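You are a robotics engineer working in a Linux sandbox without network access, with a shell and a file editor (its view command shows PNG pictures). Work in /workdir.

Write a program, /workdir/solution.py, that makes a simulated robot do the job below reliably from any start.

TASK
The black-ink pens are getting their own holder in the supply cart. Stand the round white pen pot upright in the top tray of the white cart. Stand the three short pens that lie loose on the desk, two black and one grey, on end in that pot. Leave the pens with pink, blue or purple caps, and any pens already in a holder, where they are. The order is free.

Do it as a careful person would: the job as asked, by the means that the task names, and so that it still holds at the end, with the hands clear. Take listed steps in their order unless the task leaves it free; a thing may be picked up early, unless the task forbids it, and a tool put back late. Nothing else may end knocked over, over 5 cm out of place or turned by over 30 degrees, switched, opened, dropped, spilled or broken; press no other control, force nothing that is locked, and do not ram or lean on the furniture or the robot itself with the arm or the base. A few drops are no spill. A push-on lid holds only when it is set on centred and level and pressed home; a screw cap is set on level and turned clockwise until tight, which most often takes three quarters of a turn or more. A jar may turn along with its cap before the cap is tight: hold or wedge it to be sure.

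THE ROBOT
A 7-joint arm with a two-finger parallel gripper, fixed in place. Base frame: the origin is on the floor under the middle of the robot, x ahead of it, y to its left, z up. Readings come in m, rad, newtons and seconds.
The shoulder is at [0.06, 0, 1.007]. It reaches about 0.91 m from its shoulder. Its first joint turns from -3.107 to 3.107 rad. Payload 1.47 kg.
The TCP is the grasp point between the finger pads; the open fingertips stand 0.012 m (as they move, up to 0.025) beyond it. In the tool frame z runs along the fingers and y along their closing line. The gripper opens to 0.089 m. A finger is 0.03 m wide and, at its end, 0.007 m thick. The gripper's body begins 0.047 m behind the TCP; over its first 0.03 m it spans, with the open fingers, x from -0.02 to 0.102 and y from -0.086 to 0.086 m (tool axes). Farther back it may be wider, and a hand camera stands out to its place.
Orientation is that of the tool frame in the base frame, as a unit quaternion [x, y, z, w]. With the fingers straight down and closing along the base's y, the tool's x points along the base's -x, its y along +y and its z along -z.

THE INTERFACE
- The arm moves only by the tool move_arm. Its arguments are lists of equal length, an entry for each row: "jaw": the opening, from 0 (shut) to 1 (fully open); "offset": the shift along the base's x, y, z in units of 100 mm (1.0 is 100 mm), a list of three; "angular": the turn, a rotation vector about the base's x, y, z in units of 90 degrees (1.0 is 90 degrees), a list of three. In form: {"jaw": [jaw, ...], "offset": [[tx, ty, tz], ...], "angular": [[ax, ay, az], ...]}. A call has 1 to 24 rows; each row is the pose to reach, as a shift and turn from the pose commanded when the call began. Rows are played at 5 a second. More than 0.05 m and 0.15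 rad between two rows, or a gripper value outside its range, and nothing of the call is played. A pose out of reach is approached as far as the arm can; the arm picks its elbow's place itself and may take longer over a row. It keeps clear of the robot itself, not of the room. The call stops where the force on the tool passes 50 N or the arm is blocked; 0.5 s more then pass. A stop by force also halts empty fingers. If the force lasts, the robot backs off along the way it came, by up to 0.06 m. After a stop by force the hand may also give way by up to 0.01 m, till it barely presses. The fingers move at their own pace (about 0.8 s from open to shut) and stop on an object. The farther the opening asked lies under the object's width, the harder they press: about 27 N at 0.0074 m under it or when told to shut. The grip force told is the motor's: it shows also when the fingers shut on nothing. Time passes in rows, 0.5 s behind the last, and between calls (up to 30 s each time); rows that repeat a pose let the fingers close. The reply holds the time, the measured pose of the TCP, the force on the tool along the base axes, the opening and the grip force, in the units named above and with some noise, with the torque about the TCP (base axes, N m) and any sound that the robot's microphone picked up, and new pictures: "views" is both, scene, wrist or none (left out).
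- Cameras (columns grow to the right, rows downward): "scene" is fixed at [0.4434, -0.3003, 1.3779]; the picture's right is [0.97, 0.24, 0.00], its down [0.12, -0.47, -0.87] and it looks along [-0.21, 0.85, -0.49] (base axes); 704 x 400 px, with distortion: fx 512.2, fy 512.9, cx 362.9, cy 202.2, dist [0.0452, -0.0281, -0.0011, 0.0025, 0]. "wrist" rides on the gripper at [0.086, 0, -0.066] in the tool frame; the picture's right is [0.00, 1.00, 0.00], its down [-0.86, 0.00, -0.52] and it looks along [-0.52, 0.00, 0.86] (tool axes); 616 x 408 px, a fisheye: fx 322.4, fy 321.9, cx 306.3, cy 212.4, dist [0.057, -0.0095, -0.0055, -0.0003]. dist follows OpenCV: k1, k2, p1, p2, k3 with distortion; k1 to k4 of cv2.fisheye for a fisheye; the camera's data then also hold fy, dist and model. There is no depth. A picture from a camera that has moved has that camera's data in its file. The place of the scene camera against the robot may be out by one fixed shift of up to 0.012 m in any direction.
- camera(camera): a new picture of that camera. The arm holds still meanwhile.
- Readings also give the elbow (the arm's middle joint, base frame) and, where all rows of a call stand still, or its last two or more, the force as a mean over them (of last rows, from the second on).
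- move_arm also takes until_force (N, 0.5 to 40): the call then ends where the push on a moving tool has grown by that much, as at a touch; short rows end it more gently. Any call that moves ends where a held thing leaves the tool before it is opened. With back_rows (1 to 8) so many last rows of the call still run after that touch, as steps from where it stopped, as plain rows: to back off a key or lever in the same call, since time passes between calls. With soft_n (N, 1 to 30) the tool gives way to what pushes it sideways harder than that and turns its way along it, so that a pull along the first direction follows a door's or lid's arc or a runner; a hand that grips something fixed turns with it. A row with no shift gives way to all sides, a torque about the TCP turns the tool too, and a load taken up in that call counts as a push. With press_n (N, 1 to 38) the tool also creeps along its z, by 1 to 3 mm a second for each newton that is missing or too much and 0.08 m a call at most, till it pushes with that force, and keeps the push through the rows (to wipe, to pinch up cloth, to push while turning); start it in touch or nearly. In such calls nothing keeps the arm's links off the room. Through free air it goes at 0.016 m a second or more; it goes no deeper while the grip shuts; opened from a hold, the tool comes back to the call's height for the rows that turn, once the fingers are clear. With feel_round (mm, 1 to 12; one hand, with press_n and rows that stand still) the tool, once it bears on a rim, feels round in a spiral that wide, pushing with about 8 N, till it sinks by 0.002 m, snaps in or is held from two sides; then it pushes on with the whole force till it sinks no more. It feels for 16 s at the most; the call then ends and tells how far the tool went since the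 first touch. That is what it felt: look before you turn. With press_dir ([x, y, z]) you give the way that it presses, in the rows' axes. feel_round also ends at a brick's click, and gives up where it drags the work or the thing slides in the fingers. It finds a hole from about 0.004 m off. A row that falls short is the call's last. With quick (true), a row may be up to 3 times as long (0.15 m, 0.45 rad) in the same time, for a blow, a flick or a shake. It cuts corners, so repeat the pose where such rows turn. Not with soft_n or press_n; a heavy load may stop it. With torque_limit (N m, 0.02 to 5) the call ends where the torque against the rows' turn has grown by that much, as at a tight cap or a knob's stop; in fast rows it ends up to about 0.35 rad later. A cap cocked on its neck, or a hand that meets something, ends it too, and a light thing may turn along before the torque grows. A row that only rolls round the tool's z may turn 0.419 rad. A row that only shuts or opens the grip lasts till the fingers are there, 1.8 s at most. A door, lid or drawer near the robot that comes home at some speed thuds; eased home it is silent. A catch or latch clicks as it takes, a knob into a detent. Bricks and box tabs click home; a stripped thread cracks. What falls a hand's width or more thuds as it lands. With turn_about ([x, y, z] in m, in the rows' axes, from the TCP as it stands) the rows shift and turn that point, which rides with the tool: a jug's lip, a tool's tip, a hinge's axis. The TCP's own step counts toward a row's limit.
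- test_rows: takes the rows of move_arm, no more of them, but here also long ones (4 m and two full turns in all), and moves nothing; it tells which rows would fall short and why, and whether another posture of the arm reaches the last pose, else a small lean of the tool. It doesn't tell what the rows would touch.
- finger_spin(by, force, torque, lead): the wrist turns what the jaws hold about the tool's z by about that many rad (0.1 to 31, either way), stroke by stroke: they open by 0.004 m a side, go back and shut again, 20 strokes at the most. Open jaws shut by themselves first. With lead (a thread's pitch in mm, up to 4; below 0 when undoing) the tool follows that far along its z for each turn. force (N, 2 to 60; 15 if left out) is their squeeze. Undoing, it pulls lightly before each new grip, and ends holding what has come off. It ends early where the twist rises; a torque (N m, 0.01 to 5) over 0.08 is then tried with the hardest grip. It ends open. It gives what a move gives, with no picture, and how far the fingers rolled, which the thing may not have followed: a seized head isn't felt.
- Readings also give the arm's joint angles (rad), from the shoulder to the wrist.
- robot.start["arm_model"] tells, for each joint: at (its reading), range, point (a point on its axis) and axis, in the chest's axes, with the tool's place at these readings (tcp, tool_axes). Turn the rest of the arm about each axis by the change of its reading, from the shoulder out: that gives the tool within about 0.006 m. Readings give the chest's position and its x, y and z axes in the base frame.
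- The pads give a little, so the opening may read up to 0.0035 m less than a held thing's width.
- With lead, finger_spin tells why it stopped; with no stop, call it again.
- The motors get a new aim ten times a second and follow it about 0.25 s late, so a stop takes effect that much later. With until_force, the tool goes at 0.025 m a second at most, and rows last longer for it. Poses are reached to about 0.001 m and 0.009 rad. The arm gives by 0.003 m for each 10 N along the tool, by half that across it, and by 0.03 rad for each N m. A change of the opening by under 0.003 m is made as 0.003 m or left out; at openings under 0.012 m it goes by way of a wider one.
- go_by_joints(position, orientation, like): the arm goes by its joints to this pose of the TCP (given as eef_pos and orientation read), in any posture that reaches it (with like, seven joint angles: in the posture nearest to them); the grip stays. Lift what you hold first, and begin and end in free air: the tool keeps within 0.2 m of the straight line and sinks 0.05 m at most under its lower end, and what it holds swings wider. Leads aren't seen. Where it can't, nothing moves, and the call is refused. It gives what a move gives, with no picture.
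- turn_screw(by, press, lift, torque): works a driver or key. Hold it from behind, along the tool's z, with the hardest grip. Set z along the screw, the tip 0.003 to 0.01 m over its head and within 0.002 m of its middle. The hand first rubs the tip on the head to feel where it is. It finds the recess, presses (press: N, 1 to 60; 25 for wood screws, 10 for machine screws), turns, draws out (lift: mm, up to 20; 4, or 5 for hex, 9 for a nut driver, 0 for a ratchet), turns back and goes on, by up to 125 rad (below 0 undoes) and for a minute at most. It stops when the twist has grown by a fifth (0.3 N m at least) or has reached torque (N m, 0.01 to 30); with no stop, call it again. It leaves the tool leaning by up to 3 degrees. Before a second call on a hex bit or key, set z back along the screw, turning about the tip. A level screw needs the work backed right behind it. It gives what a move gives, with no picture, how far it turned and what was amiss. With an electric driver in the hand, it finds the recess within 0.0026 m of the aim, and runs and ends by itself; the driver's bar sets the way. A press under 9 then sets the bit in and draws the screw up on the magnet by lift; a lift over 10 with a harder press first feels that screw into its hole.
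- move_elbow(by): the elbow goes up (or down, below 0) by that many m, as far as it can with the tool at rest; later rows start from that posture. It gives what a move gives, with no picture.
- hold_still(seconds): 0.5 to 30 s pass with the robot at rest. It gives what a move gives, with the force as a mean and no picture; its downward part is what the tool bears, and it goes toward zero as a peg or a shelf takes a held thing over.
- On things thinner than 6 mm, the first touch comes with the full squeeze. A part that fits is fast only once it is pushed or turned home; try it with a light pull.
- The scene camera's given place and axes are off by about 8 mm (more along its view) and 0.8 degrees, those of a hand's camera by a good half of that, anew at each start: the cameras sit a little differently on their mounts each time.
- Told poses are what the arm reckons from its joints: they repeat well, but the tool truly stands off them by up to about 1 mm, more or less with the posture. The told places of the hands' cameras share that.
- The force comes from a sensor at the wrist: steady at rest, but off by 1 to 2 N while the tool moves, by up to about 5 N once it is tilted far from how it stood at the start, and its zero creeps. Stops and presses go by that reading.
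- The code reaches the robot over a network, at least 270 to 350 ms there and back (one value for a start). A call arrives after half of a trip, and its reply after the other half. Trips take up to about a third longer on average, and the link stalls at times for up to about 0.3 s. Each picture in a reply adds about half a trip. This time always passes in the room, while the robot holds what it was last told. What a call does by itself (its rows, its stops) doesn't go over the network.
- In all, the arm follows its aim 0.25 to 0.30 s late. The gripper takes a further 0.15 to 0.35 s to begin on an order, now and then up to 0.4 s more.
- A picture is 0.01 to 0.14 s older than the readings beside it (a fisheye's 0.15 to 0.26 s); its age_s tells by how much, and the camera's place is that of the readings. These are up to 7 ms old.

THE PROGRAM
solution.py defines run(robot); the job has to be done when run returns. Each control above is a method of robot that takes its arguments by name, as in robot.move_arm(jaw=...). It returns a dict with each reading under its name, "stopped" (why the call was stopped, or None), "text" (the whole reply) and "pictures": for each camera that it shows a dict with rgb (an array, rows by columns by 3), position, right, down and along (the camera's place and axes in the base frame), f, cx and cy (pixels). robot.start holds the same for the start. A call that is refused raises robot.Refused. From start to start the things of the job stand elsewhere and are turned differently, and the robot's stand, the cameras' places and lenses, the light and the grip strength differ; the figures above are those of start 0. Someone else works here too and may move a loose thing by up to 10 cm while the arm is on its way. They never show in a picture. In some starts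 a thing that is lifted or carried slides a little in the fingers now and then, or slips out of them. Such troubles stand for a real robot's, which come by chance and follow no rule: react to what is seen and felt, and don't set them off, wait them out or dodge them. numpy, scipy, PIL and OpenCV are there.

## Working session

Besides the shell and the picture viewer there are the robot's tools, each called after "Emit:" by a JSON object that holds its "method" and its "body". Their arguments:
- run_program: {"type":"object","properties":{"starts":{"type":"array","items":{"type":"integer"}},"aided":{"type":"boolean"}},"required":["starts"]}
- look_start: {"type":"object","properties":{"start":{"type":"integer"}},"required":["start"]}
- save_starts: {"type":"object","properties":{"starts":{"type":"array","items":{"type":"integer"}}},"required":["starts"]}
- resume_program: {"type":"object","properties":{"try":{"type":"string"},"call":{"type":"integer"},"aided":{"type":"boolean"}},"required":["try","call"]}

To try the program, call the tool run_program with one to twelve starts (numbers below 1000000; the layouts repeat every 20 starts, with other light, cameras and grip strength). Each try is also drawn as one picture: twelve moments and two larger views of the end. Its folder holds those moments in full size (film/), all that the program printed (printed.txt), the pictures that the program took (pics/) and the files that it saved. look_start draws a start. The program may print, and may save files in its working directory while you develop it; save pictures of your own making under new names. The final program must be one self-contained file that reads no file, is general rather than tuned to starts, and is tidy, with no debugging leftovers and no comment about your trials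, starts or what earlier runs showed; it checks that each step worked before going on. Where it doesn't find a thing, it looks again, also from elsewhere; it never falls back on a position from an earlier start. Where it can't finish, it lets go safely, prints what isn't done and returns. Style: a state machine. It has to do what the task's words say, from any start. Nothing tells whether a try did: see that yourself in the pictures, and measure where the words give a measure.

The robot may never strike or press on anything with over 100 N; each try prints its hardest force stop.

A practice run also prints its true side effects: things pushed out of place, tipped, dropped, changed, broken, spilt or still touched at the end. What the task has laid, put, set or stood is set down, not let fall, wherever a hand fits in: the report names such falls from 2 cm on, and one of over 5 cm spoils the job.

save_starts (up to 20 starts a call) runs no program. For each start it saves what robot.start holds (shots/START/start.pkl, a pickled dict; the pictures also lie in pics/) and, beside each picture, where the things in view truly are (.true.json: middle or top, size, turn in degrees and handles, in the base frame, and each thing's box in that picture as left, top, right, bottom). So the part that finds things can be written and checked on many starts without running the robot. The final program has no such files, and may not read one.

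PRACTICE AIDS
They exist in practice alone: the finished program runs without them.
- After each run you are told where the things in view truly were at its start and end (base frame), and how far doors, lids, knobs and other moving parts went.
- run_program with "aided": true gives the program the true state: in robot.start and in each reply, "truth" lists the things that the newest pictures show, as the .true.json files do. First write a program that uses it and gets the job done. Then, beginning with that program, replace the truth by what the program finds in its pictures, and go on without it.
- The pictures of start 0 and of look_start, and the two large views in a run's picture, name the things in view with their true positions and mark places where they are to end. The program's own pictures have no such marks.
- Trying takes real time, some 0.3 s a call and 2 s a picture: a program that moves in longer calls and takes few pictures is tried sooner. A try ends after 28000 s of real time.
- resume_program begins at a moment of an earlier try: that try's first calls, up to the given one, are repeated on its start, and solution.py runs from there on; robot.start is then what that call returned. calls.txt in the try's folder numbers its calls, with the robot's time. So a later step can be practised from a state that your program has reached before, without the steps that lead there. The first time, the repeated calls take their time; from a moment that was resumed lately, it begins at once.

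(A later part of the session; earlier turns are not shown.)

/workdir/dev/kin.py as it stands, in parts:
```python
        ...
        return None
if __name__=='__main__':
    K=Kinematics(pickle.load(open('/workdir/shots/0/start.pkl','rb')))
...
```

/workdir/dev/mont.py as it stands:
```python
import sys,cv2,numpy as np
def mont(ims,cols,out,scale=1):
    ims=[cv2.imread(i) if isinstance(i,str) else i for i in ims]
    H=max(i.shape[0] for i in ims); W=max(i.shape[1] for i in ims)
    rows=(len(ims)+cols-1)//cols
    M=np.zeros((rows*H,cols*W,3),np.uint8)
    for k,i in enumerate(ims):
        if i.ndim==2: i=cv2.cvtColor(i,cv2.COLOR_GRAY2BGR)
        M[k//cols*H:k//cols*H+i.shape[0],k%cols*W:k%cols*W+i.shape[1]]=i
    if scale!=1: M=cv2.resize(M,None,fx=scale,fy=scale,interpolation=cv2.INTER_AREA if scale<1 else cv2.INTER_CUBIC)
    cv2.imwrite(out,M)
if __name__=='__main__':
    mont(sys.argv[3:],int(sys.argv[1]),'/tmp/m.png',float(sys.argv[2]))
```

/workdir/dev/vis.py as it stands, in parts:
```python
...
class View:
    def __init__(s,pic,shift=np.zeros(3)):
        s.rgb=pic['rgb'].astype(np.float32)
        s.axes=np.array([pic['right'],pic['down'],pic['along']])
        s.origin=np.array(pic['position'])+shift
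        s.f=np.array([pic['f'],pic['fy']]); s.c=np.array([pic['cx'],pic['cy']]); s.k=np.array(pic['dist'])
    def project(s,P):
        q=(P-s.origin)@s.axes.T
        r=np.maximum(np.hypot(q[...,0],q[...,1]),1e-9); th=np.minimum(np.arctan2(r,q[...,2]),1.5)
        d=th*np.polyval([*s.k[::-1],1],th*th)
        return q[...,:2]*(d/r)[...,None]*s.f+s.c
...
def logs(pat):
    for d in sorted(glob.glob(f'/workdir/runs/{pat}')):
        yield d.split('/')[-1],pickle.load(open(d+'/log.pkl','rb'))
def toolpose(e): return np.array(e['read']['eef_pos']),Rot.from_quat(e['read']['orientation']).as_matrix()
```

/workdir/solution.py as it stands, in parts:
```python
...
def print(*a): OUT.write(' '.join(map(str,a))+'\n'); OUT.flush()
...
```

View /tmp/m.png

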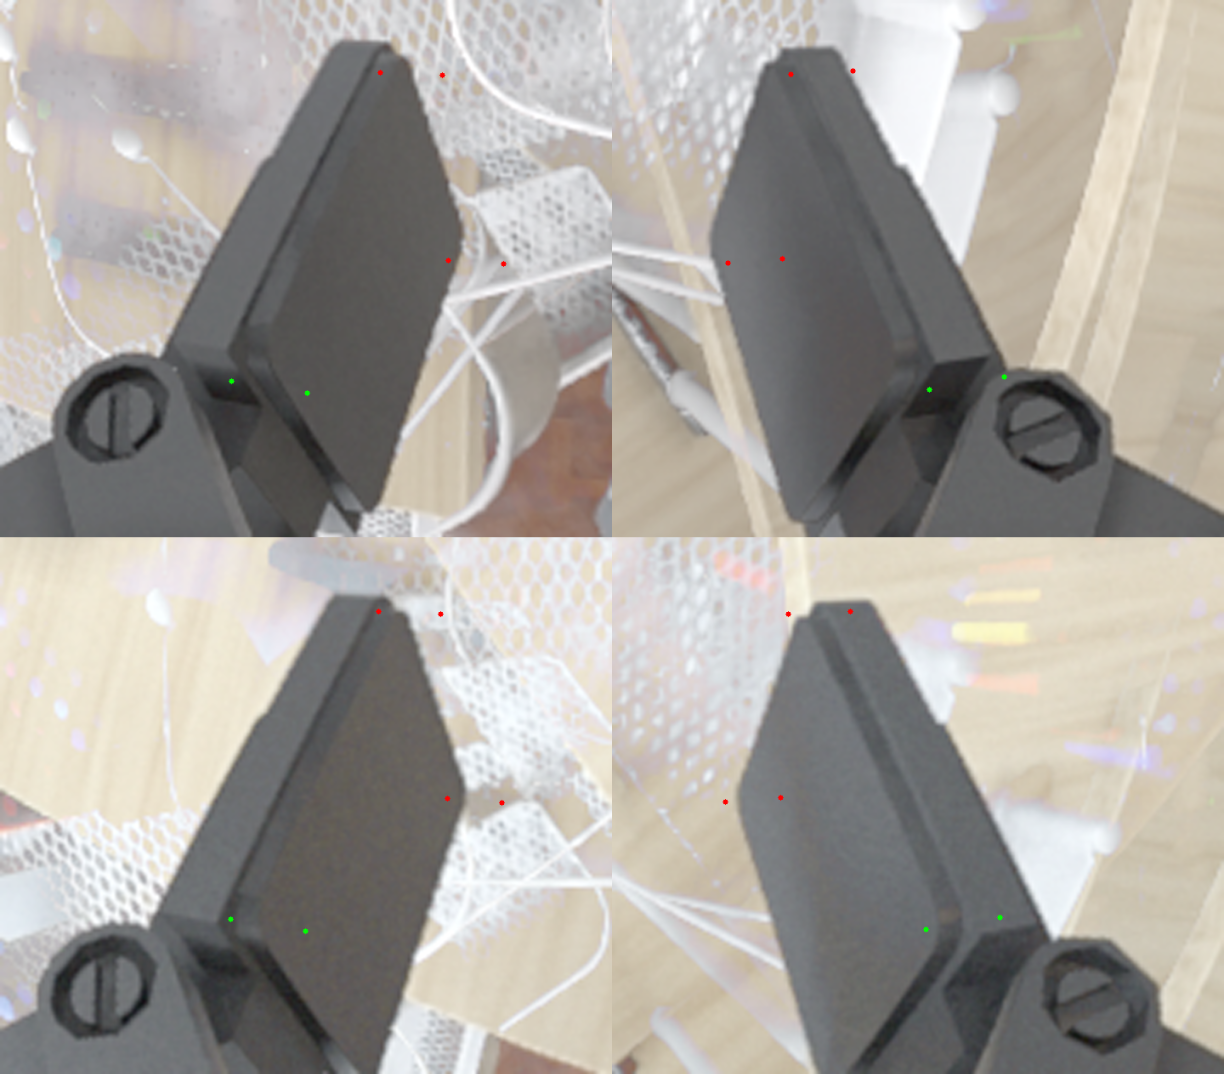

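```bash
cd /workdir/dev; cat >> vis.py <<'EOF'
def sample(im,uv):
    m=uv.reshape(-1,uv.shape[-2],2).astype(np.float32)
    o=cv2.remap(im,m[...,0],m[...,1],cv2.INTER_LINEAR,borderMode=cv2.BORDER_CONSTANT,borderValue=(np.nan,)*3)
    return o.reshape(uv.shape[:-1]+im.shape[2:])
def circle(n):
    a=np.arange(n)*2*np.pi/n; return np.stack([np.cos(a),np.sin(a),0*a],1)
def rim_score(v,im,C,n=48,radii=(0.0368,0.0397,0.0426)):
    P=C[:,None,None,:]+np.array(radii)[:,None,None]*circle(n)
    a,b,c=np.moveaxis(sample(im,v.project(P).reshape(len(C),-1,2)).reshape(len(C),3,n),1,0)
    return np.nan_to_num(np.tanh((b-a)/0.15)+np.tanh((b-c)/0.15)).mean(1)/2
def pot_of(e):
    for x in e['truth']:
        if x['name']=='pen pot' and x['tilt']<2: return np.array(x['centre'])+[0,0,0.049]
def logblue(v,s=0.6): return np.log(cv2.GaussianBlur(v.rgb[...,2],(0,0),s)+8)
def grid(c,r,st,rz=0,sz=1):
    g=np.arange(-r,r+1e-9,st); return c+np.stack(np.meshgrid(g,g,np.arange(-rz,rz+1e-9,sz)),-1).reshape(-1,3)
EOF
python3 - <<'EOF'
from vis import *
from mont import mont
ims=[]
for n,L in list(logs('005*'))[1:5]:
  for tag in('desk','prepot','atpot','potback','penhover'):
    e=[e for e in L if e['tag']==tag][-1]; c=pot_of(e)
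    if c is None: continue
    v=View(e['pic']); im=logblue(v)
    for r,st in((0.012,0.002),(0.002,0.0005)):
        C=grid(c,r,st,r,st); s=rim_score(v,im,C); c=C[s.argmax()]
    print(n,tag,((c-pot_of(e))*1000).round(1),s.max().round(2))
    rr=np.arange(0.03,0.05,0.00025)
    st=sample(v.rgb,v.project(c+rr[:,None,None]*circle(280)))
    st=np.nan_to_num(st)[...,::-1].astype(np.uint8).copy(); st[[34,44],::10]=(0,0,255); ims.append(st)
mont(ims,5,'/tmp/m.png',1)
EOF
```

```text
005_start3 desk [0.5 2.  4.5] 0.68
005_start3 prepot [1.  2.5 2.5] 0.97
005_start3 atpot [ 1.5  4.5 -1.5] 0.42
005_start3 potback [-1.5  4.5  2. ] 0.87
005_start3 penhover [-7.   2.5 -0.5] 0.58
005_start4 desk [ 4.   4.  -5.5] 0.75
005_start4 prepot [ 0.5  2.  -9.5] 0.96
005_start4 atpot [  1.5   3.  -12. ] 0.57
005_start4 potback [ -2.5   3.  -10. ] 0.9
005_start4 penhover [ 1.5  2.5 -8. ] 0.68
005_start5 desk [-1.  -1.5  0. ] 0.73
005_start5 prepot [-1.5 -2.   0. ] 0.92
005_start5 atpot [-0.5 -0.5 -2. ] 0.59
005_start5 potback [-3.  -2.  -1.5] 0.85
005_start5 penhover [-2.  -0.5  1.5] 0.67
005_start6 desk [-3.  -2.5 11.5] 0.69
005_start6 prepot [-3.  -1.  13.5] 0.89
005_start6 atpot [-2.   0.5 12.5] 0.56
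005_start6 potback [-2.5 -2.5 11. ] 0.79
005_start6 penhover [-10.   -4.5   9.5] 0.53
```

View /tmp/m.png

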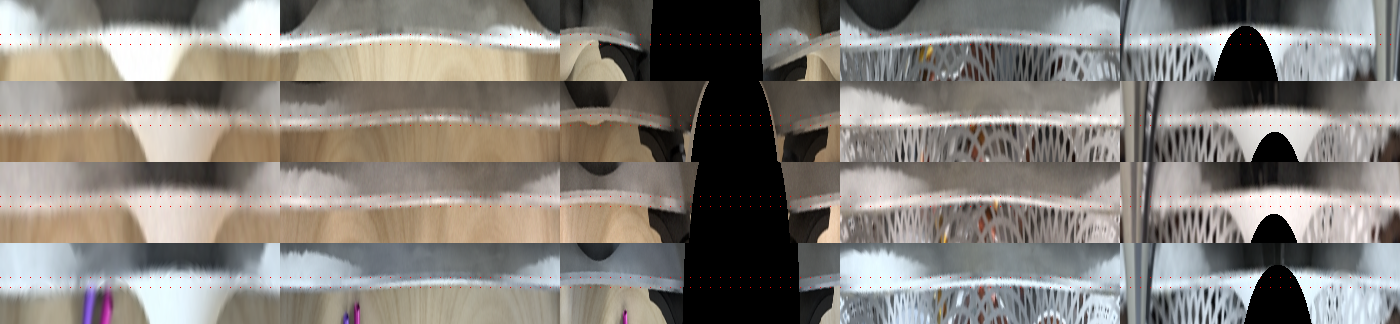

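```bash
cd /workdir/dev; cat > calib.py <<'EOF'
from vis import *
def edges(m):
    xa,y1,zt,zp,xb=m; y0=0.0444
    return [((xa,y1,0.0),(xa,y1,zt-0.003),(0,1,0)),((xa,y0+0.003,zt),(xa,y1-0.001,zt),(1,0,0)),
            ((0.011,y0,zp),(-0.011,y0,zp),(0,-1,0)),((xb,y0,0.008),(xb,y0,-0.020),(0,-1,0))]
def outline(m):
    P=np.concatenate([np.linspace(a,b,8) for a,b,_ in edges(m)]); N=np.repeat([n for *_,n in edges(m)],8,0)*0.0004
    O=np.stack([P+N,P-N]); return np.concatenate([O,O*[1,-1,1]],1)
class Case:
    def __init__(s,n,L):
        E=[e for e in L if e['tag'] in('survey','desk','tray','prepot')][:6]; s.n=n; s.L=L
        s.im=np.log(cv2.GaussianBlur(np.max([e['pic']['rgb'] for e in E],0).astype(np.float32).mean(2),(0,0),0.8)+8)
        s.v=View(E[0]['pic']); s.p,s.R=toolpose(E[0])
    def score(s,m,S):
        P=(outline(m).reshape(-1,3)[None]-S[:,None])@s.R.T+s.p
        a=sample(s.im,s.v.project(P)).reshape(len(S),2,-1)
        return np.nan_to_num(a[:,0]-a[:,1]).mean(1)
    def fit(s,m,c=None):
        for r,st in((0.018,0.0015),(0.003,0.0005),(0.0006,0.0002))[0 if c is None else 1:]:
            S=grid(np.zeros(3) if c is None else c,r,st,r,st); sc=s.score(m,S); c=S[sc.argmax()]
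        s.c=c; return sc.max()
def fit_rim(v,c):
    im=logblue(v)
    for r,st in((0.008,0.002),(0.002,0.0005)):
        C=grid(c,r,st,r,st); s=rim_score(v,im,C); c=C[s.argmax()]
    return c,s.max()
if __name__=='__main__':
    cs=[Case(n,L) for n,L in list(logs('005*'))+list(logs('004_start[12]'))+list(logs('004_start17'))]
    m=np.array([0.016,0.0514,0.0125,0.012,-0.015])
    print([round(c.fit(m),2) for c in cs])
    def cost(x):
        mm=m+x[:5]/1000; return -np.mean([c.score(mm,c.c[None]+x[5:]/1000)[0] for c in cs])
    for it in range(3):
        r=optimize.minimize(cost,np.zeros(8),method='Powell',bounds=[(-2,2)]*8); m=m+r.x[:5]/1000
        print(m.round(4),[round(float(c.fit(m,c.c+r.x[5:]/1000)),2) for c in cs])
    print('mean shift',np.mean([c.c for c in cs],0).round(4))
    A={}
    for c in cs:
        out=[]
        for tag in('desk','prepot','potback'):
            e=[e for e in c.L if e['tag']==tag][-1]; t=pot_of(e); p,R=toolpose(e)
            f,s=fit_rim(View(e['pic'],R@c.c),t); out.append(((f-t)@R*1000).round(1)); A.setdefault(tag,[]).append(out[-1])
        print(c.n,(c.c*1000).round(1),*out)
    for k,v in A.items(): print(k,np.mean(v,0).round(1),np.std(v,0).round(1))
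EOF
python3 calib.py
```

```text
[np.float32(0.55), np.float32(0.53), np.float32(0.43), np.float32(0.55), np.float32(0.65), np.float32(0.53), np.float32(0.57), np.float32(0.56), np.float32(0.55), np.float32(0.6), np.float32(0.36)]
[ 0.0158  0.0515  0.0121  0.0124 -0.0138] [0.69, 0.71, 0.48, 0.61, 0.85, 0.56, 0.72, 0.69, 0.7, 0.69, 0.41]
[ 0.0158  0.0515  0.012   0.0124 -0.0137] [0.7, 0.71, 0.48, 0.61, 0.86, 0.56, 0.72, 0.7, 0.71, 0.69, 0.41]
[ 0.0158  0.0515  0.0119  0.0124 -0.0138] [0.7, 0.72, 0.48, 0.61, 0.86, 0.56, 0.72, 0.69, 0.71, 0.68, 0.41]
mean shift [-0.003   0.0019  0.0041]
005_start0 [-3.3  3.5  0.4] [ 0.  -1.5  2. ] [-2.6 -1.2  3.1] [-0.5 -1.3  3.7]
005_start3 [-5.   1.5  4.6] [-1.6 -0.5  1.9] [-3.2 -0.7  3.1] [-1.4 -2.2  3.7]
005_start4 [ 1.9 -0.3 -7.2] [2.2 0.1 0.7] [-1.2 -1.4  2.2] [-0.  -2.3  3.9]
005_start5 [ 1.5 -0.5  3.5] [-0.  -0.2  2.7] [-0.6 -0.6  2.1] [-0.9 -3.4  3.7]
005_start6 [-6.2  1.3 14.2] [-1.1  0.4  1.7] [-0.2 -0.6  1.7] [-1.2 -1.7  4.1]
005_start7 [-6.3  8.8  2.8] [ 0.5 -5.5  3.2] [-1.5 -2.2  3.7] [-0.3 -2.2  5.2]
005_start8 [-6.6 -2.5 13.5] [-1.2 -2.5  1.7] [-1.8 -1.3  2.6] [-0.1 -2.4  3.2]
005_start9 [-6.5 -0.3  4.5] [-1.6 -1.8  1.3] [-2.2 -1.4  1.9] [-2.8 -1.8  4.3]
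004_start1 [ 0.5 -1.5  3.6] [-0.3 -1.5  2.8] [-0.3 -1.6  1.7] [-0.1 -3.2  3.1]
004_start2 [-2.2  5.7  7.9] [-1.2 -1.6  1.6] [-0.6 -0.8  2. ] [-0.6 -1.9  2.7]
004_start17 [-0.   4.7 -3.4] [-1.8 -0.9  7.3] [-0.9  0.2  3.7] [-0.8 -3.2  5. ]
desk [-0.6 -1.4  2.4] [1.1 1.5 1.7]
prepot [-1.4 -1.1  2.5] [0.9 0.6 0.7]
potback [-0.8 -2.3  3.9] [0.8 0.6 0.7]
```

```bash
cd /workdir/dev; cat >> calib.py <<'EOF'
M=np.array([0.0158,0.0515,0.012,0.0124,-0.0138])
def calibrated(pat):
    for n,L in logs(pat):
        c=Case(n,L); c.fit(M)
        for e in L: e['view']=View(e['pic'],toolpose(e)[1]@(c.c+[0.0012,0,-0.0022]))
        yield n,L
EOF
cat >> vis.py <<'EOF'
def plane(c,half,res):
    g=np.arange(-half,half,res); X,Y=np.meshgrid(g,g); return np.stack([X,Y,0*X],-1)+c
EOF
python3 - <<'EOF'
from calib import *
from mont import mont
ims=[];ims2=[];ims3=[]
for n,L in calibrated('005*'):
    e=[e for e in L if e['tag']=='pens'][0]; v=e['view']
    if n.endswith('t0'): continue
    c=np.mean([x['centre'] for x in e['truth'] if x['name'] in('drawing pen','fineliner')],0)+[0.03,0.03,0]
    o=np.nan_to_num(sample(v.rgb,v.project(plane(c,0.16,0.00125)))).astype(np.uint8)
    w=cv2.medianBlur(o,41); r=np.log((cv2.GaussianBlur(o,(0,0),0.8)+8.)/(w+8.))
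    ims.append(o[...,::-1]); ims2.append(np.clip(60-r.mean(2)*200,0,255).astype(np.uint8)); ims3.append(np.clip(60+(r[...,2]-r[...,0])*400,0,255).astype(np.uint8))
mont(ims[:6]+ims2[:6]+ims3[:6],6,'/tmp/m.png',1)
EOF
```

```text
(no output)
```

View /tmp/m.png

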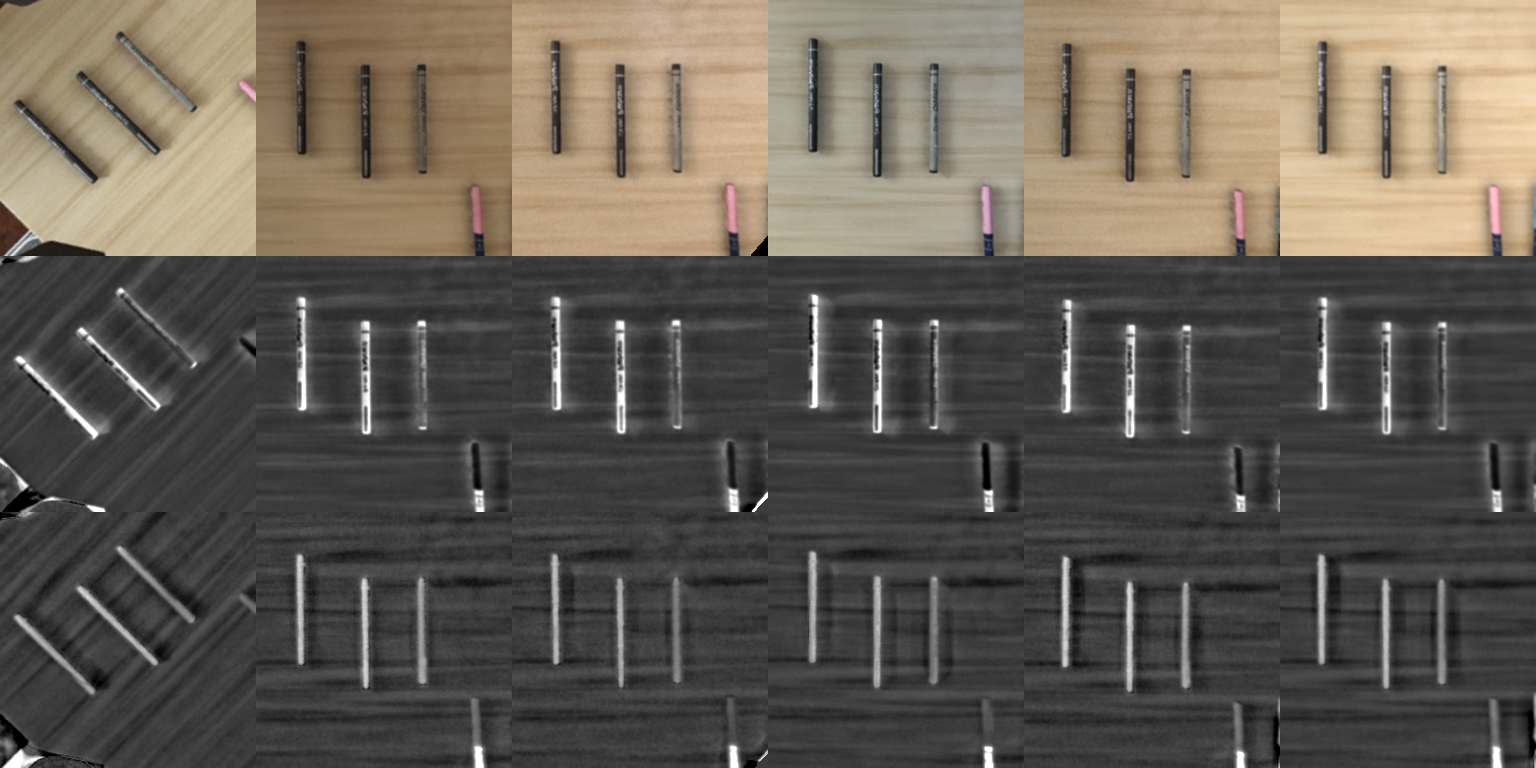

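```bash
cd /workdir/dev; cat > t_tray.py <<'EOF'
from calib import *
from mont import mont
ims=[]
for n,L in calibrated('005_start[5]'):
    tr=[x for e in L for x in e['truth'] if x['name']=='cart top tray'][0]
    Q=Rot.from_euler('z',tr['yaw'],degrees=True).as_matrix()
    E=[e for e in L if e['tag']=='survey'][-2:]+[e for e in L if e['tag'] in('tray','potback')]
    for e in E:
        v=e['view']; P=plane(np.zeros(3),0.27,0.001)[70:-70][::-1]@Q.T+[*tr['top'][:2],0.79]
        o=np.nan_to_num(sample(v.rgb,v.project(P))).astype(np.uint8)[...,::-1].copy()
        cv2.rectangle(o,(270-205,200-145),(270+205,200+145),(0,255,0),1); ims.append(o)
        print(v.origin)
mont(ims,2,'/tmp/m.png',1)
EOF
python3 t_tray.py
```

```text
[0.35045536 0.43309841 1.2593458 ]
[0.04926846 0.52192654 1.25904338]
[-0.01410228  0.58735135  1.20257686]
[-0.02129764  0.64767915  0.94320138]
```

View /tmp/m.png

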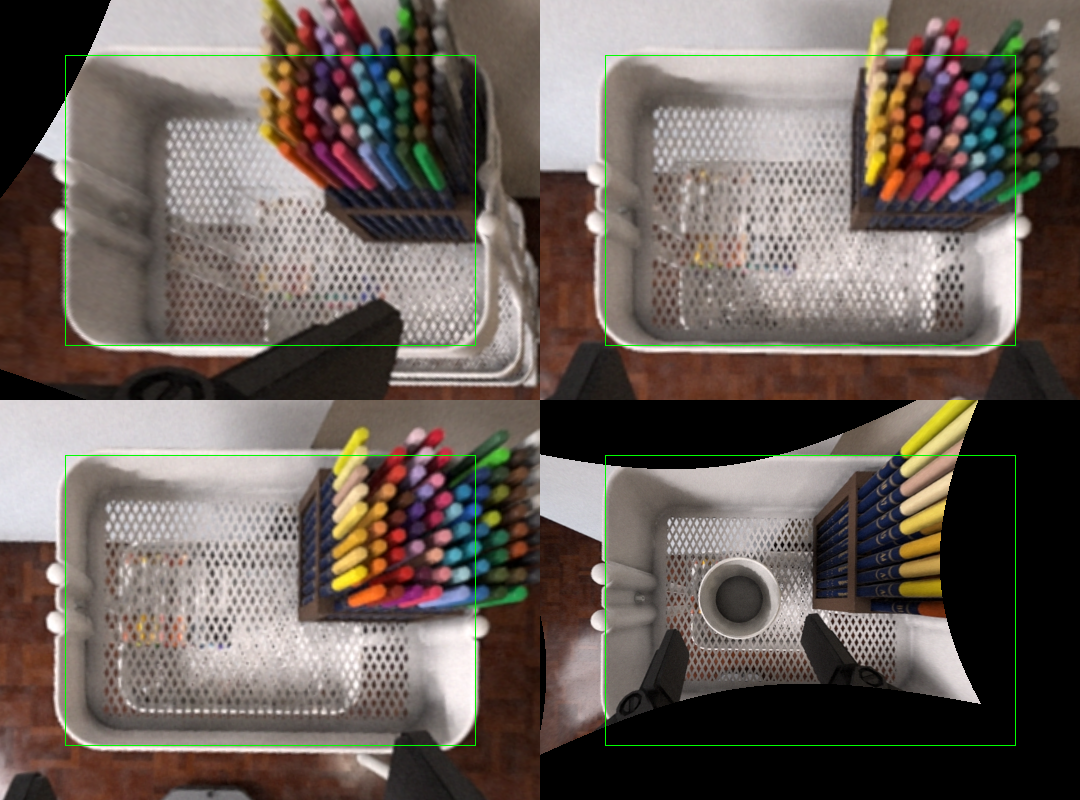

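```bash
cd /workdir/dev; cat > part_const.py <<'EOF'
"""Stand the white pen pot in the cart's top tray, then stand the three short pens in it.

Things are found with the wrist camera, in top-down maps of the planes they lie in.
A hand pose is a TCP position, a heading (the way the camera side faces) and a tilt
(0 with the fingers straight down, positive when they point along the heading).
"""
from collections import namedtuple

import cv2
import numpy as np
from scipy import ndimage
from scipy.spatial.transform import Rotation

deg = np.radians
UP = np.array([0.0, 0.0, 1.0])
SHOULDER = np.array([0.06, 0.0, 1.007])

# The furniture and the things (m). Heights are confirmed by touch before they matter.
DESK_Z = 0.76
TRAY_FLOOR_Z = 0.692
TRAY_RIM_Z = 0.792
TRAY_HALF = np.array([0.208, 0.148])
TRAY_CORNER = 0.05
POT_RADIUS = 0.041
POT_HEIGHT = 0.098
POT_BASE = 0.006
PEN_RADIUS = 0.0055
PEN_LENGTH = 0.138
PEN_COUNT = 3

Pen = namedtuple("Pen", "centre angle length")
Tray = namedtuple("Tray", "centre angle score")


# ---------------------------------------------------------------- geometry

def wrap(angle):
    return (angle + np.pi) % (2 * np.pi) - np.pi


def towards(angle):
    """The level unit vector(s) at this angle from the base's x."""
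    return np.stack([np.cos(angle), np.sin(angle), np.zeros_like(angle)], -1)


def turn_z(angle):
    return Rotation.from_euler("z", angle).as_matrix()


def at_height(point, z):
    return np.array([point[0], point[1], z])


def gap(a, b):
    """Level distance between points."""
    return np.linalg.norm(np.subtract(a, b)[..., :2], axis=-1)


def azimuth(point):
    return np.arctan2(point[1] - SHOULDER[1], point[0] - SHOULDER[0])


def polar(angle, radius, z):
    return at_height(SHOULDER + radius * towards(angle), z)


def ring(count):
    return towards(np.arange(count) * 2 * np.pi / count)


def steps(half, step):
    count = int(round(half / step))
    return np.arange(-count, count + 1) * step


def lattice(xs, ys, zs=(0.0,)):
    """All points with these coordinates, as an array [y, x, z, 3]."""
    return np.stack(np.meshgrid(xs, ys, zs), -1)


def sheet(xs, ys):
    return lattice(xs, ys)[:, :, 0]


def climb(score, start, stages):
    """Coarse-to-fine grid search in three numbers; a stage is (half widths, step sizes)."""
    best = np.array(start, float)
    for halves, sizes in stages:
        trials = best + lattice(*map(steps, halves, sizes)).reshape(-1, 3)
        scores = score(trials)
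        best = trials[scores.argmax()]
    return best, scores.max()


def hand_frame(heading, tilt):
    ahead = towards(heading)
    x = np.cos(tilt) * ahead + np.sin(tilt) * UP
    z = np.sin(tilt) * ahead - np.cos(tilt) * UP
    return np.column_stack([x, np.cross(z, x), z])

EOF
cat > part_vision.py <<'EOF'

# ---------------------------------------------------------------- vision

class View:
    """A wrist picture with its camera and the tool's pose."""

    def __init__(self, picture, tcp, frame, mount_error):
        self.rgb = picture["rgb"].astype(np.float32)
        self.tcp, self.frame = tcp, frame
        self.origin = np.array(picture["position"]) + frame @ mount_error
        self.axes = np.array([picture["right"], picture["down"], picture["along"]])
        self.focal = np.array([picture["f"], picture["fy"]])
        self.middle = np.array([picture["cx"], picture["cy"]])
        self.lens = [*picture["dist"][::-1], 1.0]

    def sample(self, image, points):
        """The image's values where these base-frame points show; NaN outside the picture."""
        local = (points - self.origin) @ self.axes.T
        off_axis = np.maximum(np.hypot(local[..., 0], local[..., 1]), 1e-9)
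        angle = np.minimum(np.arctan2(off_axis, local[..., 2]), 1.5)
        scale = angle * np.polyval(self.lens, angle ** 2) / off_axis
        pixels = (local[..., :2] * scale[..., None] * self.focal + self.middle).astype(np.float32)
        pixels = pixels.reshape(len(points), -1, 2)
        values = cv2.remap(image, pixels[..., 0], pixels[..., 1], cv2.INTER_LINEAR,
                           borderMode=cv2.BORDER_CONSTANT, borderValue=(np.nan,) * 3)
        return values.reshape(points.shape[:-1] + image.shape[2:])

    def colour(self, blur=0.7):
        """Log colour, in which a change of light or colour cast is only an offset."""
        return np.log(cv2.GaussianBlur(self.rgb, (0, 0), blur) + 8)

    def whiteness(self, blur=0.7):
        """The blue channel, where white stands out most from wood."""
        return np.ascontiguousarray(self.colour(blur)[..., 2])

    def footprint(self, z, cell):
        """A grid of points on the level plane z under the middle of the picture."""
        height = self.origin[2] - z
        centre = self.origin + self.axes[2] * height / max(-self.axes[2, 2], 0.7)
        span = steps(1.15 * height, cell)
        return sheet(span, span) + at_height(centre, z)


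def match(field, cell, points, weights, angles):
    """Best score and turn of a template of weighted points at each cell of a map."""
    half = int(np.linalg.norm(points, axis=1).max() / cell) + 2
    best = np.full(field.shape, -np.inf, np.float32)
    turn = np.zeros(field.shape)
    for angle in angles:
        column, row, _ = (np.round(points @ turn_z(angle).T / cell).astype(int) + half).T
        kernel = np.zeros((2 * half + 1, 2 * half + 1), np.float32)
        np.add.at(kernel, (row, column), weights)
        score = cv2.filter2D(field, -1, kernel, borderType=cv2.BORDER_CONSTANT)
        turn[score > best] = angle
        best = np.maximum(best, score)
    return best, turn


def peaks(score, floor, spacing, count):
    rows, columns = np.nonzero((score == ndimage.maximum_filter(score, spacing)) & (score > floor))
    return sorted(zip(rows, columns), key=lambda cell: -score[cell])[:count]


def match_rim(view, z, cell, width, band, angles):
    """Scores a bright rim, given as inner, middle and outer outlines, all over the plane z."""
    grid = view.footprint(z, cell)
    around = view.whiteness(0.7 + width * view.focal[0] / (view.origin[2] - z))
    ridges = np.nan_to_num(np.tanh(view.sample(view.whiteness() - around, grid) / 0.08))
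    weights = np.repeat([-0.25, 0.5, -0.25], band.shape[1]) / band.shape[1]
    return (grid, *match(ridges, cell, band.reshape(-1, 3), weights, angles))


def rim_contrast(view, image, bands):
    """Per outline point, -1 to 1: how much brighter a rim is than both its sides."""
    inner, middle, outer = np.moveaxis(view.sample(image, bands), 1, 0)
    return np.nan_to_num(np.tanh((middle - inner) / 0.25) + np.tanh((middle - outer) / 0.25)) / 2


FINGER_EDGES = [  # from, to, outward: the outline of an open finger, in tool axes
    ((0.0146, 0.0515, 0.0022), (0.0146, 0.0515, 0.0112), (0, 1, 0)),
    ((0.0146, 0.0474, 0.0142), (0.0146, 0.0505, 0.0142), (1, 0, 0)),
    ((0.0098, 0.0444, 0.0146), (-0.0122, 0.0444, 0.0146), (0, -1, 0)),
    ((-0.015, 0.0444, 0.0102), (-0.015, 0.0444, -0.0178), (0, -1, 0)),
]
FINGER_EDGES = [(np.add(a, (0.0024, 0, -0.0044)), np.add(b, (0.0024, 0, -0.0044)), n) for a, b, n in FINGER_EDGES]


def mount_error(views):
    """How far the camera sits from its told place (tool axes), from the open fingers' outline.

    The fingers stay dark in every picture while the background changes, so they
    stand out in the brightest-of-all composite.
    """
    view = views[0]
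    composite = np.max([other.colour(0.8).mean(2) for other in views], 0)
    edge = np.concatenate([np.linspace(a, b, 8) for a, b, _ in FINGER_EDGES])
    outward = 0.0004 * np.repeat([normal for _, _, normal in FINGER_EDGES], 8, 0)
    sides = np.stack([edge + outward, edge - outward])
    sides = np.concatenate([sides, sides * [1, -1, 1]], 1)

    def score(errors):
        points = (sides - errors[:, None, None]) @ view.frame.T + view.tcp
        outside, inside = np.moveaxis(view.sample(composite, points), 1, 0)
        return np.nan_to_num(outside - inside).mean(1)

    return climb(score, np.zeros(3), [((0.015, 0.015, 0.024), [0.0015] * 3),
                                      ([0.003] * 3, [0.0005] * 3), ([0.0006] * 3, [0.0002] * 3)])


POT_BAND = np.array([0.0366, 0.0395, 0.0424])[:, None, None] * ring(64)


def fit_pot(view, guess, rise=0.0):
    """The rim's centre near a guess, and its score; its height is free within +-rise."""
    image = view.whiteness(0.6)

    def score(centres):
        return rim_contrast(view, image, centres[:, None, None] + POT_BAND).mean(1)

    return climb(score, guess, [((0.006, 0.006, rise), (0.001, 0.001, 0.002)),
                                ((0.0015, 0.0015, min(rise, 0.003)), (0.0003, 0.0003, 0.0005))])


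def find_pot(view, floor_z):
    """The rim's centre of the pot standing at this level, and its score."""
    grid, score, _ = match_rim(view, floor_z + POT_HEIGHT, 0.0015, 0.003, POT_BAND, [0.0])
    fits = [fit_pot(view, grid[cell]) for cell in peaks(score, 0.05, 9, 5)]
    return max(fits, key=lambda fit: fit[1], default=(None, 0.0))


def tray_outline(margin):
    """Points round the tray's rim, moved outward by margin, in the tray's axes."""
    box = TRAY_HALF - TRAY_CORNER
    points = []
    for quarter, corner in enumerate(box * [[1, 1], [-1, 1], [-1, -1], [1, -1]]):
        arc = towards((quarter + np.linspace(0, 1, 7)) * np.pi / 2)
        points.extend([*corner, 0] + (TRAY_CORNER + margin) * arc)
        side = towards((quarter + 2) * np.pi / 2)
        points.extend(points[-1] + np.arange(0.01, 2 * box[quarter % 2], 0.01)[:, None] * side)
    return np.array(points)


TRAY_BAND = np.array([tray_outline(margin) for margin in (-0.01, 0.0, 0.01)])


def find_tray(view):
    grid, score, turn = match_rim(view, TRAY_RIM_Z, 0.004, 0.01, TRAY_BAND, deg(np.arange(0, 180, 3)))
    image = view.whiteness(1.0)

    def fit(poses):
        bands = np.array([TRAY_BAND @ turn_z(a).T + [x, y, TRAY_RIM_Z] for x, y, a in poses])
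        return rim_contrast(view, image, bands).mean(1)

    fits = [climb(fit, [*grid[cell][:2], turn[cell]], [((0.006, 0.006, 0.03), (0.002, 0.002, 0.01))])
            for cell in peaks(score, 0.0, 9, 3)]
    pose, best = max(fits, key=lambda fit: fit[1], default=(np.zeros(3), 0.0))
    return Tray(at_height(pose, TRAY_RIM_Z), pose[2], best)


def pen_likeness(contrast):
    """0 to 1 from log colour against the wood: pens are darker and less yellow, shadows only darker."""
    return np.clip((contrast[..., 2] - contrast[..., 0] - 0.12 * contrast.mean(-1)) / 0.22, 0, 1)


def measure_pen(view, centre, angle):
    """Straightens a strip along a candidate; gives the Pen if it is a short, neutral, dark one."""
    along, across = steps(0.11, 0.001), steps(0.016, 0.0005)
    image = view.colour(0.5)
    core, flanks, middle = abs(across) < 0.003, abs(across) > 0.011, abs(along) < 0.055
    for _ in range(3):
        strip = view.sample(image, centre + sheet(along, across) @ turn_z(angle).T)
        if np.isnan(strip[:, abs(along) < 0.075]).any():
            return None
        contrast = np.nan_to_num(strip - np.median(strip[flanks][:, middle], (0, 1)))
        weight = pen_likeness(contrast)[:, middle] ** 2 * (abs(across) < 0.009)[:, None] + 1e-6
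        slope, offset = np.polyfit(along[middle], across @ weight / weight.sum(0), 1)
        profile = ndimage.median_filter(pen_likeness(contrast[core].mean(0)), 5)
        runs, _ = ndimage.label(profile > 0.5 * np.median(profile[middle]))
        body = runs == np.bincount(runs[middle]).argmax()
        first, last = along[body][[0, -1]]
        centre = centre + turn_z(angle) @ [(first + last) / 2, offset, 0]
        angle += np.arctan(slope)
    colour = ndimage.uniform_filter1d(contrast[core].mean(0), 9, axis=0)
    beyond = abs(abs(along) - (last - first) / 2 - 0.012) < 0.003
    inside = colour[middle]
    tint = inside[:, 0] + inside[:, 2] - 2 * inside[:, 1]
    STATS.append((centre, last - first, np.median(profile[middle]), np.median(inside[:, 2] - inside[:, 0]), np.median(inside.mean(1)), abs(tint).max(), np.abs(colour[beyond]).max(), np.abs(colour[beyond] @ [1,-2,1]).max(), pen_likeness(contrast[flanks][:, middle]).mean()))
    return Pen(centre, angle, last - first)
STATS=[]

def find_pens(view):
    """The short black and grey pens that lie on the desk in full view."""
    cell = 0.002
    grid = view.footprint(DESK_Z + PEN_RADIUS, cell)
    top = np.nan_to_num(view.sample(view.rgb, grid)).astype(np.uint8)
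    contrast = np.log((cv2.GaussianBlur(top, (3, 3), 0) + 8.0) / (cv2.medianBlur(top, 25) + 8.0))
    body = sheet(steps(0.066, cell), steps(0.002, cell)).reshape(-1, 3)
    flanks = sheet(steps(0.066, cell), [-0.011, 0.011]).reshape(-1, 3)
    ends = sheet([-0.08, -0.076, 0.076, 0.08], [0.0]).reshape(-1, 3)
    weights = np.concatenate([np.full(len(part), share / len(part))
                              for part, share in ((body, 1.0), (flanks, -0.8), (ends, -0.3))])
    score, turn = match(pen_likeness(contrast).astype(np.float32), cell, np.vstack([body, flanks, ends]),
                        weights, deg(np.arange(0, 180, 4)))
    pens = []
    for spot in peaks(score, 0.25, 7, 16):
        pen = measure_pen(view, grid[spot], turn[spot])
        if pen and all(gap(pen.centre, other.centre) > 0.008 for other in pens):
            pens.append(pen)
    return pens
EOF
python3 - <<'EOF'
import re
s=open('part_vision.py').read()
a=s.index('FINGER_EDGES = ['); b=s.index('def mount_error')
s=s[:a]+'''FINGER_EDGES = [  # from, to, outward: the outline of an open finger, in tool axes
    ((0.017, 0.0515, -0.0022), (0.017, 0.0515, 0.0068), (0, 1, 0)),
    ((0.017, 0.0474, 0.0098), (0.017, 0.0505, 0.0098), (1, 0, 0)),
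    ((0.0122, 0.0444, 0.0102), (-0.0098, 0.0444, 0.0102), (0, -1, 0)),
    ((-0.0126, 0.0444, 0.0058), (-0.0126, 0.0444, -0.0222), (0, -1, 0)),
]


'''+s[b:]
open('part_vision.py','w').write(s)
EOF
cat > h.py <<'EOF'
import pickle,glob,time,sys
exec(open('/workdir/dev/part_const.py').read()); exec(open('/workdir/dev/part_vision.py').read())
from mont import mont
np.set_printoptions(precision=3,suppress=True,linewidth=170)
def toolpose(e): return np.array(e['read']['eef_pos']),Rotation.from_quat(e['read']['orientation']).as_matrix()
def runs(*pats):
    for d in sorted(sum([glob.glob(f'/workdir/runs/{p}') for p in pats],[])):
        L=pickle.load(open(d+'/log.pkl','rb'))
        E=[e for e in L if e['tag'] in('survey','desk','tray','prepot')][:6]
        err,sc=mount_error([View(e['pic'],*toolpose(e),np.zeros(3)) for e in E])
        for e in L: e['view']=View(e['pic'],*toolpose(e),err)
        yield d.split('/')[-1],L
def things(e,*names): return [x for x in e['truth'] if x['name'] in names]
EOF
cat > t1.py <<'EOF'
from h import *
import collections
A=collections.defaultdict(list); F=collections.defaultdict(list)
for n,L in runs('005_start[3-9]','004_start[12]'):
    tray=[x for e in L for x in things(e,'cart top tray')][0]
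    for e in L:
        v=e['view']; tag=e['tag']
        if tag in('survey','desk','tray','prepot','atpot','potback','penhover','penafter','pens'):
            for z in([DESK_Z] if tag in('survey','desk','tray','prepot','atpot','pens') else [TRAY_FLOOR_Z]):
                t0=time.time(); c,s=find_pot(v,z); A['tpot'].append([time.time()-t0])
                p=[x for x in things(e,'pen pot') if abs(x['centre'][2]-0.049-z)<0.01]
                if p and c is not None and gap(c,p[0]['centre'])<0.015: A['pot '+tag].append([*((c-at_height(p[0]['centre'],c[2]))@turn_z(azimuth(c)))[:2]*1000,s])
                else: F['pot '+tag+(' missed' if p else ' absent')].append(round(float(s),2))
        if tag in('survey','desk','tray'):
            t0=time.time(); t=find_tray(v); A['ttray'].append([time.time()-t0])
            if gap(t.centre,tray['top'])<0.03: A['tray '+tag].append([*(t.centre-tray['top'])[:2]*1000,np.degrees(wrap(2*(t.angle-deg(tray['yaw'])))/2),t.score])
            else: F['tray '+tag].append(round(float(t.score),2))
for k,v in A.items(): print(k,len(v),'mean',np.mean(v,0),'min',np.min(v,0),'max',np.max(v,0))
for k,v in F.items(): print('FALSE',k,sorted(v)[::-1][:10])
EOF
python3 t1.py
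```

```text
tpot 152 mean [0.216] min [0.107] max [0.524]
ttray 42 mean [1.645] min [1.312] max [2.243]
tray tray 9 mean [-4.339  0.693  0.064  0.557] min [-10.634  -2.707  -0.573   0.511] max [0.478 3.111 0.573 0.644]
pot desk 9 mean [0.945 1.362 0.632] min [-0.582 -0.356  0.544] max [3.089 5.598 0.735]
tray desk 2 mean [ 8.478 -2.488 -0.286  0.369] min [ 6.204 -7.738 -0.573  0.35 ] max [10.753  2.762  0.     0.388]
pot prepot 11 mean [-0.07   1.204  0.814] min [-0.823  0.382  0.659] max [0.726 2.405 0.916]
pot atpot 9 mean [1.665 0.137 0.455] min [ 0.89  -0.717  0.328] max [2.739 1.238 0.544]
pot potback 9 mean [1.303 2.242 0.816] min [-0.179  1.629  0.724] max [2.843 3.203 0.86 ]
pot penhover 23 mean [0.219 2.828 0.495] min [-1.968 -0.216  0.339] max [2.186 6.213 0.62 ]
pot penafter 23 mean [-0.266  3.293  0.628] min [-2.045 -0.009  0.513] max [2.637 5.455 0.705]
pot tray 1 mean [2.474 4.588 0.459] min [2.474 4.588 0.459] max [2.474 4.588 0.459]
pot survey 17 mean [1.192 1.064 0.459] min [-3.857 -2.703  0.305] max [6.791 9.828 0.547]
tray survey 12 mean [-1.92  -1.281 -0.143  0.53 ] min [-18.41   -5.802  -1.146   0.454] max [10.348  4.54   0.573  0.587]
FALSE pot tray missed [0.35, 0.35, 0.33, 0.31, 0.29, 0.28, 0.26, 0.21]
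FALSE pot pens absent [0.33, 0.25, 0.25, 0.25, 0.25, 0.24, 0.24, 0.24, 0.24, 0.24]
FALSE pot penafter missed [0.23, 0.22, 0.22, 0.22]
FALSE pot penhover missed [0.32, 0.29, 0.26, 0.2]
FALSE tray survey [0.3, 0.29, 0.28, 0.27, 0.27, 0.26, 0.25, 0.25, 0.24, 0.24]
FALSE pot survey missed [0.33, 0.33, 0.32, 0.32, 0.28, 0.23, 0.22]
FALSE tray desk [0.26, 0.26, 0.26, 0.25, 0.23, 0.2, 0.18]
```

```bash
cd /workdir/dev; cat > t2.py <<'EOF'
from h import *
import collections
T=collections.defaultdict(list); rows=[]; rhs=[]
def addres(v,c,t):
    d=c-v.origin; d=d/d[2]
    J=(np.eye(3)-np.outer(d,UP))@v.frame
    rows.append(J[:2]); rhs.append((t-c)[:2])
nf=0
for n,L in runs('005_start[3-9]','004_start[12]'):
    for e in L:
        v=e['view']; tag=e['tag']
        if tag in('prepot','potback','penafter') and things(e,'pen pot') and n[:3]=='005':
            t=np.array(things(e,'pen pot')[0]['centre'])+[0,0,0.049]; c,s=fit_pot(v,t); addres(v,c,t)
        if tag in('survey','desk','tray','pens','prepen'):
            STATS.clear(); t0=time.time(); find_pens(v); T['time'].append([time.time()-t0])
            tr=[(np.array(x['centre'])+towards(deg(x['yaw']+90))*0.008,x) for x in things(e,'drawing pen','fineliner') if x['tilt']==90 and x['centre'][2]>0.75]
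            for c,*st in STATS:
                m=[(t,x) for t,x in tr if gap(t,c)<0.012]
                if m:
                    T[m[0][1]['name']+(' near' if tag in('pens','prepen') else ' far')].append([*((c-m[0][0])@turn_z(deg(m[0][1]['yaw'])))[:2]*1000,*st])
                    if tag in('prepen',) and gap(c,v.tcp)<0.08: addres(v,c,at_height(m[0][0],c[2]))
                elif 0.115<st[0]<0.16 and st[1]>0.4 and st[5]<0.6 and st[-1]<0.3:
                    nf+=1
                    if nf<25: print('false',n,tag,c[:2],np.array(st))
print('len like chroma dark tint beyond beyondtint flanks')
for k,v in T.items(): print(k,len(v),'\n  mean',np.mean(v,0),'\n  min',np.min(v,0),'\n  max',np.max(v,0))
A=np.vstack(rows); b=np.concatenate(rhs); x=np.linalg.lstsq(A,b,rcond=None)[0]; print('bias',x*1000,'rms',np.std(b)*1000,np.std(b-A@x)*1000,nf)
EOF
python3 t2.py
```

```text
Traceback (most recent call last):
  File "/workdir/dev/t2.py", line 15, in <module>
    STATS.clear(); t0=time.time(); find_pens(v); T['time'].append([time.time()-t0])
                                   ~~~~~~~~~^^^
  File "<string>", line 205, in find_pens
  File "<string>", line 186, in measure_pen
ValueError: zero-size array to reduction operation maximum which has no identity
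```

```bash
cd /workdir/dev; python3 - <<'EOF'
s=open('part_vision.py').read()
s=s.replace("""    colour = ndimage.uniform_filter1d(contrast[core]""","""    if not 0.1 < last - first < 0.17:
        return None
    colour = ndimage.uniform_filter1d(contrast[core]""")
open('part_vision.py','w').write(s)
EOF
python3 t2.py
```

```text
false 004_start1 desk [0.671 0.557] [ 0.134  1.     0.827 -1.117  0.374  0.293  0.491  0.035]
false 004_start1 desk [0.57  0.755] [0.157 1.    0.312 0.238 1.247 0.189 0.009 0.094]
false 004_start1 desk [0.57  0.755] [0.158 1.    0.314 0.236 1.25  0.187 0.008 0.101]
false 004_start1 desk [0.18 0.62] [ 0.122  1.     0.399 -0.157  0.292  0.516  0.046  0.219]
false 004_start1 desk [0.18 0.62] [ 0.122  1.     0.399 -0.154  0.292  0.483  0.045  0.218]
false 004_start1 pens [0.673 0.559] [ 0.134  1.     0.946 -1.114  0.411  0.349  0.53   0.039]
false 004_start1 pens [0.673 0.559] [ 0.134  1.     0.902 -1.109  0.417  0.345  0.539  0.036]
false 004_start1 pens [0.673 0.559] [ 0.134  1.     0.896 -1.091  0.401  0.394  0.526  0.033]
false 004_start2 desk [0.905 0.027] [ 0.134  1.     0.857 -0.943  0.398  0.545  0.491  0.024]
false 005_start3 survey [0.909 0.217] [0.141 1.    0.313 0.412 2.256 0.294 0.584 0.089]
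false 005_start3 survey [0.909 0.217] [0.141 1.    0.313 0.416 2.257 0.295 0.586 0.088]
false 005_start3 survey [0.57  0.385] [ 0.124  1.     0.377 -0.159  0.211  0.52   0.097  0.274]
false 005_start3 survey [0.936 0.199] [0.158 1.    0.347 0.501 1.116 0.311 0.034 0.125]
false 005_start3 survey [0.936 0.199] [0.158 1.    0.342 0.503 1.109 0.313 0.039 0.116]
false 005_start3 desk [0.91  0.218] [0.142 1.    0.318 0.4   2.371 0.567 1.69  0.064]
false 005_start3 pens [ 0.869 -0.012] [ 0.137  1.     0.925 -0.801  0.418  0.574  0.512  0.097]
false 005_start3 pens [0.911 0.218] [0.143 1.    0.324 0.355 2.515 0.312 0.487 0.108]
false 005_start3 pens [ 0.869 -0.012] [ 0.137  1.     0.928 -0.811  0.42   0.573  0.514  0.099]
false 005_start3 pens [ 0.866 -0.014] [ 0.142  1.     0.905 -0.761  0.413  0.563  0.507  0.09 ]
false 005_start3 pens [0.91  0.219] [0.142 1.    0.32  0.366 2.539 0.553 0.99  0.104]
false 005_start4 survey [0.732 0.557] [ 0.133  1.     0.634 -0.973  0.412  0.399  0.507  0.033]
false 005_start4 survey [0.729 0.557] [ 0.138  1.     0.789 -0.982  0.417  0.444  0.524  0.058]
false 005_start4 survey [0.593 0.749] [0.141 1.    0.346 0.497 2.25  0.329 0.452 0.121]
false 005_start4 survey [0.593 0.749] [0.141 1.    0.347 0.496 2.254 0.331 0.468 0.126]
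len like chroma dark tint beyond beyondtint flanks
time 96 
  mean [3.285] 
  min [0.71] 
  max [5.997]
fineliner far 23 
  mean [ 0.709  1.984  0.133  0.921  0.206 -0.128  0.058  0.243  0.018  0.048] 
  min [-3.343 -1.775  0.129  0.719  0.134 -0.299  0.029  0.122  0.006  0.024] 
  max [7.909 9.872 0.136 1.    0.275 0.077 0.08  0.371 0.035 0.081]
drawing pen near 58 
  mean [-0.017  2.473  0.141  1.     0.324 -0.525  0.126  0.338  0.023  0.061] 
  min [-3.037 -8.679  0.119  1.     0.278 -0.781  0.096  0.137  0.005  0.018] 
  max [ 3.973  6.841  0.15   1.     0.392 -0.285  0.167  1.258  0.105  0.16 ]
fineliner near 58 
  mean [ 0.172  2.072  0.137  0.948  0.214 -0.162  0.061  0.275  0.023  0.052] 
  min [-3.556 -2.102  0.133  0.809  0.152 -0.333  0.032  0.169  0.01   0.014] 
  max [4.757 6.894 0.152 1.    0.309 0.044 0.095 0.419 0.035 0.126]
drawing pen far 45 
  mean [ 0.009  1.636  0.14   1.     0.294 -0.422  0.118  0.332  0.02   0.082] 
  min [-7.043 -4.501  0.135  1.     0.211 -0.751  0.091  0.152  0.007  0.016] 
  max [ 7.572  9.867  0.152  1.     0.366 -0.101  0.171  1.053  0.066  0.338]
bias [-6.554  0.532  6.664] rms 2.419341987692413 1.5092833882247187 70
```

```bash
cd /workdir/dev; python3 - <<'EOF'
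from h import *
ims=[];ims2=[]
for n,L in runs('005_start[367]'):
    for k in(1,2):
        for tag in('pengrip','penup','penhover','penentry'):
            e=[e for e in L if e['tag']==tag][k]; ims.append(e['pic']['rgb'][10:390,240:370,::-1])
    ims2+= [e['pic']['rgb'][20:330,150:460,::-1] for e in L if e['tag']=='penafter'][1:]
mont(ims,12,'/tmp/a.png'); mont(ims2,6,'/tmp/b.png',0.84)
a,b=cv2.imread('/tmp/a.png'),cv2.imread('/tmp/b.png'); cv2.imwrite('/tmp/m.png',np.vstack([a,b[:,:a.shape[1]]]))
EOF
```

```text
(no output)
```

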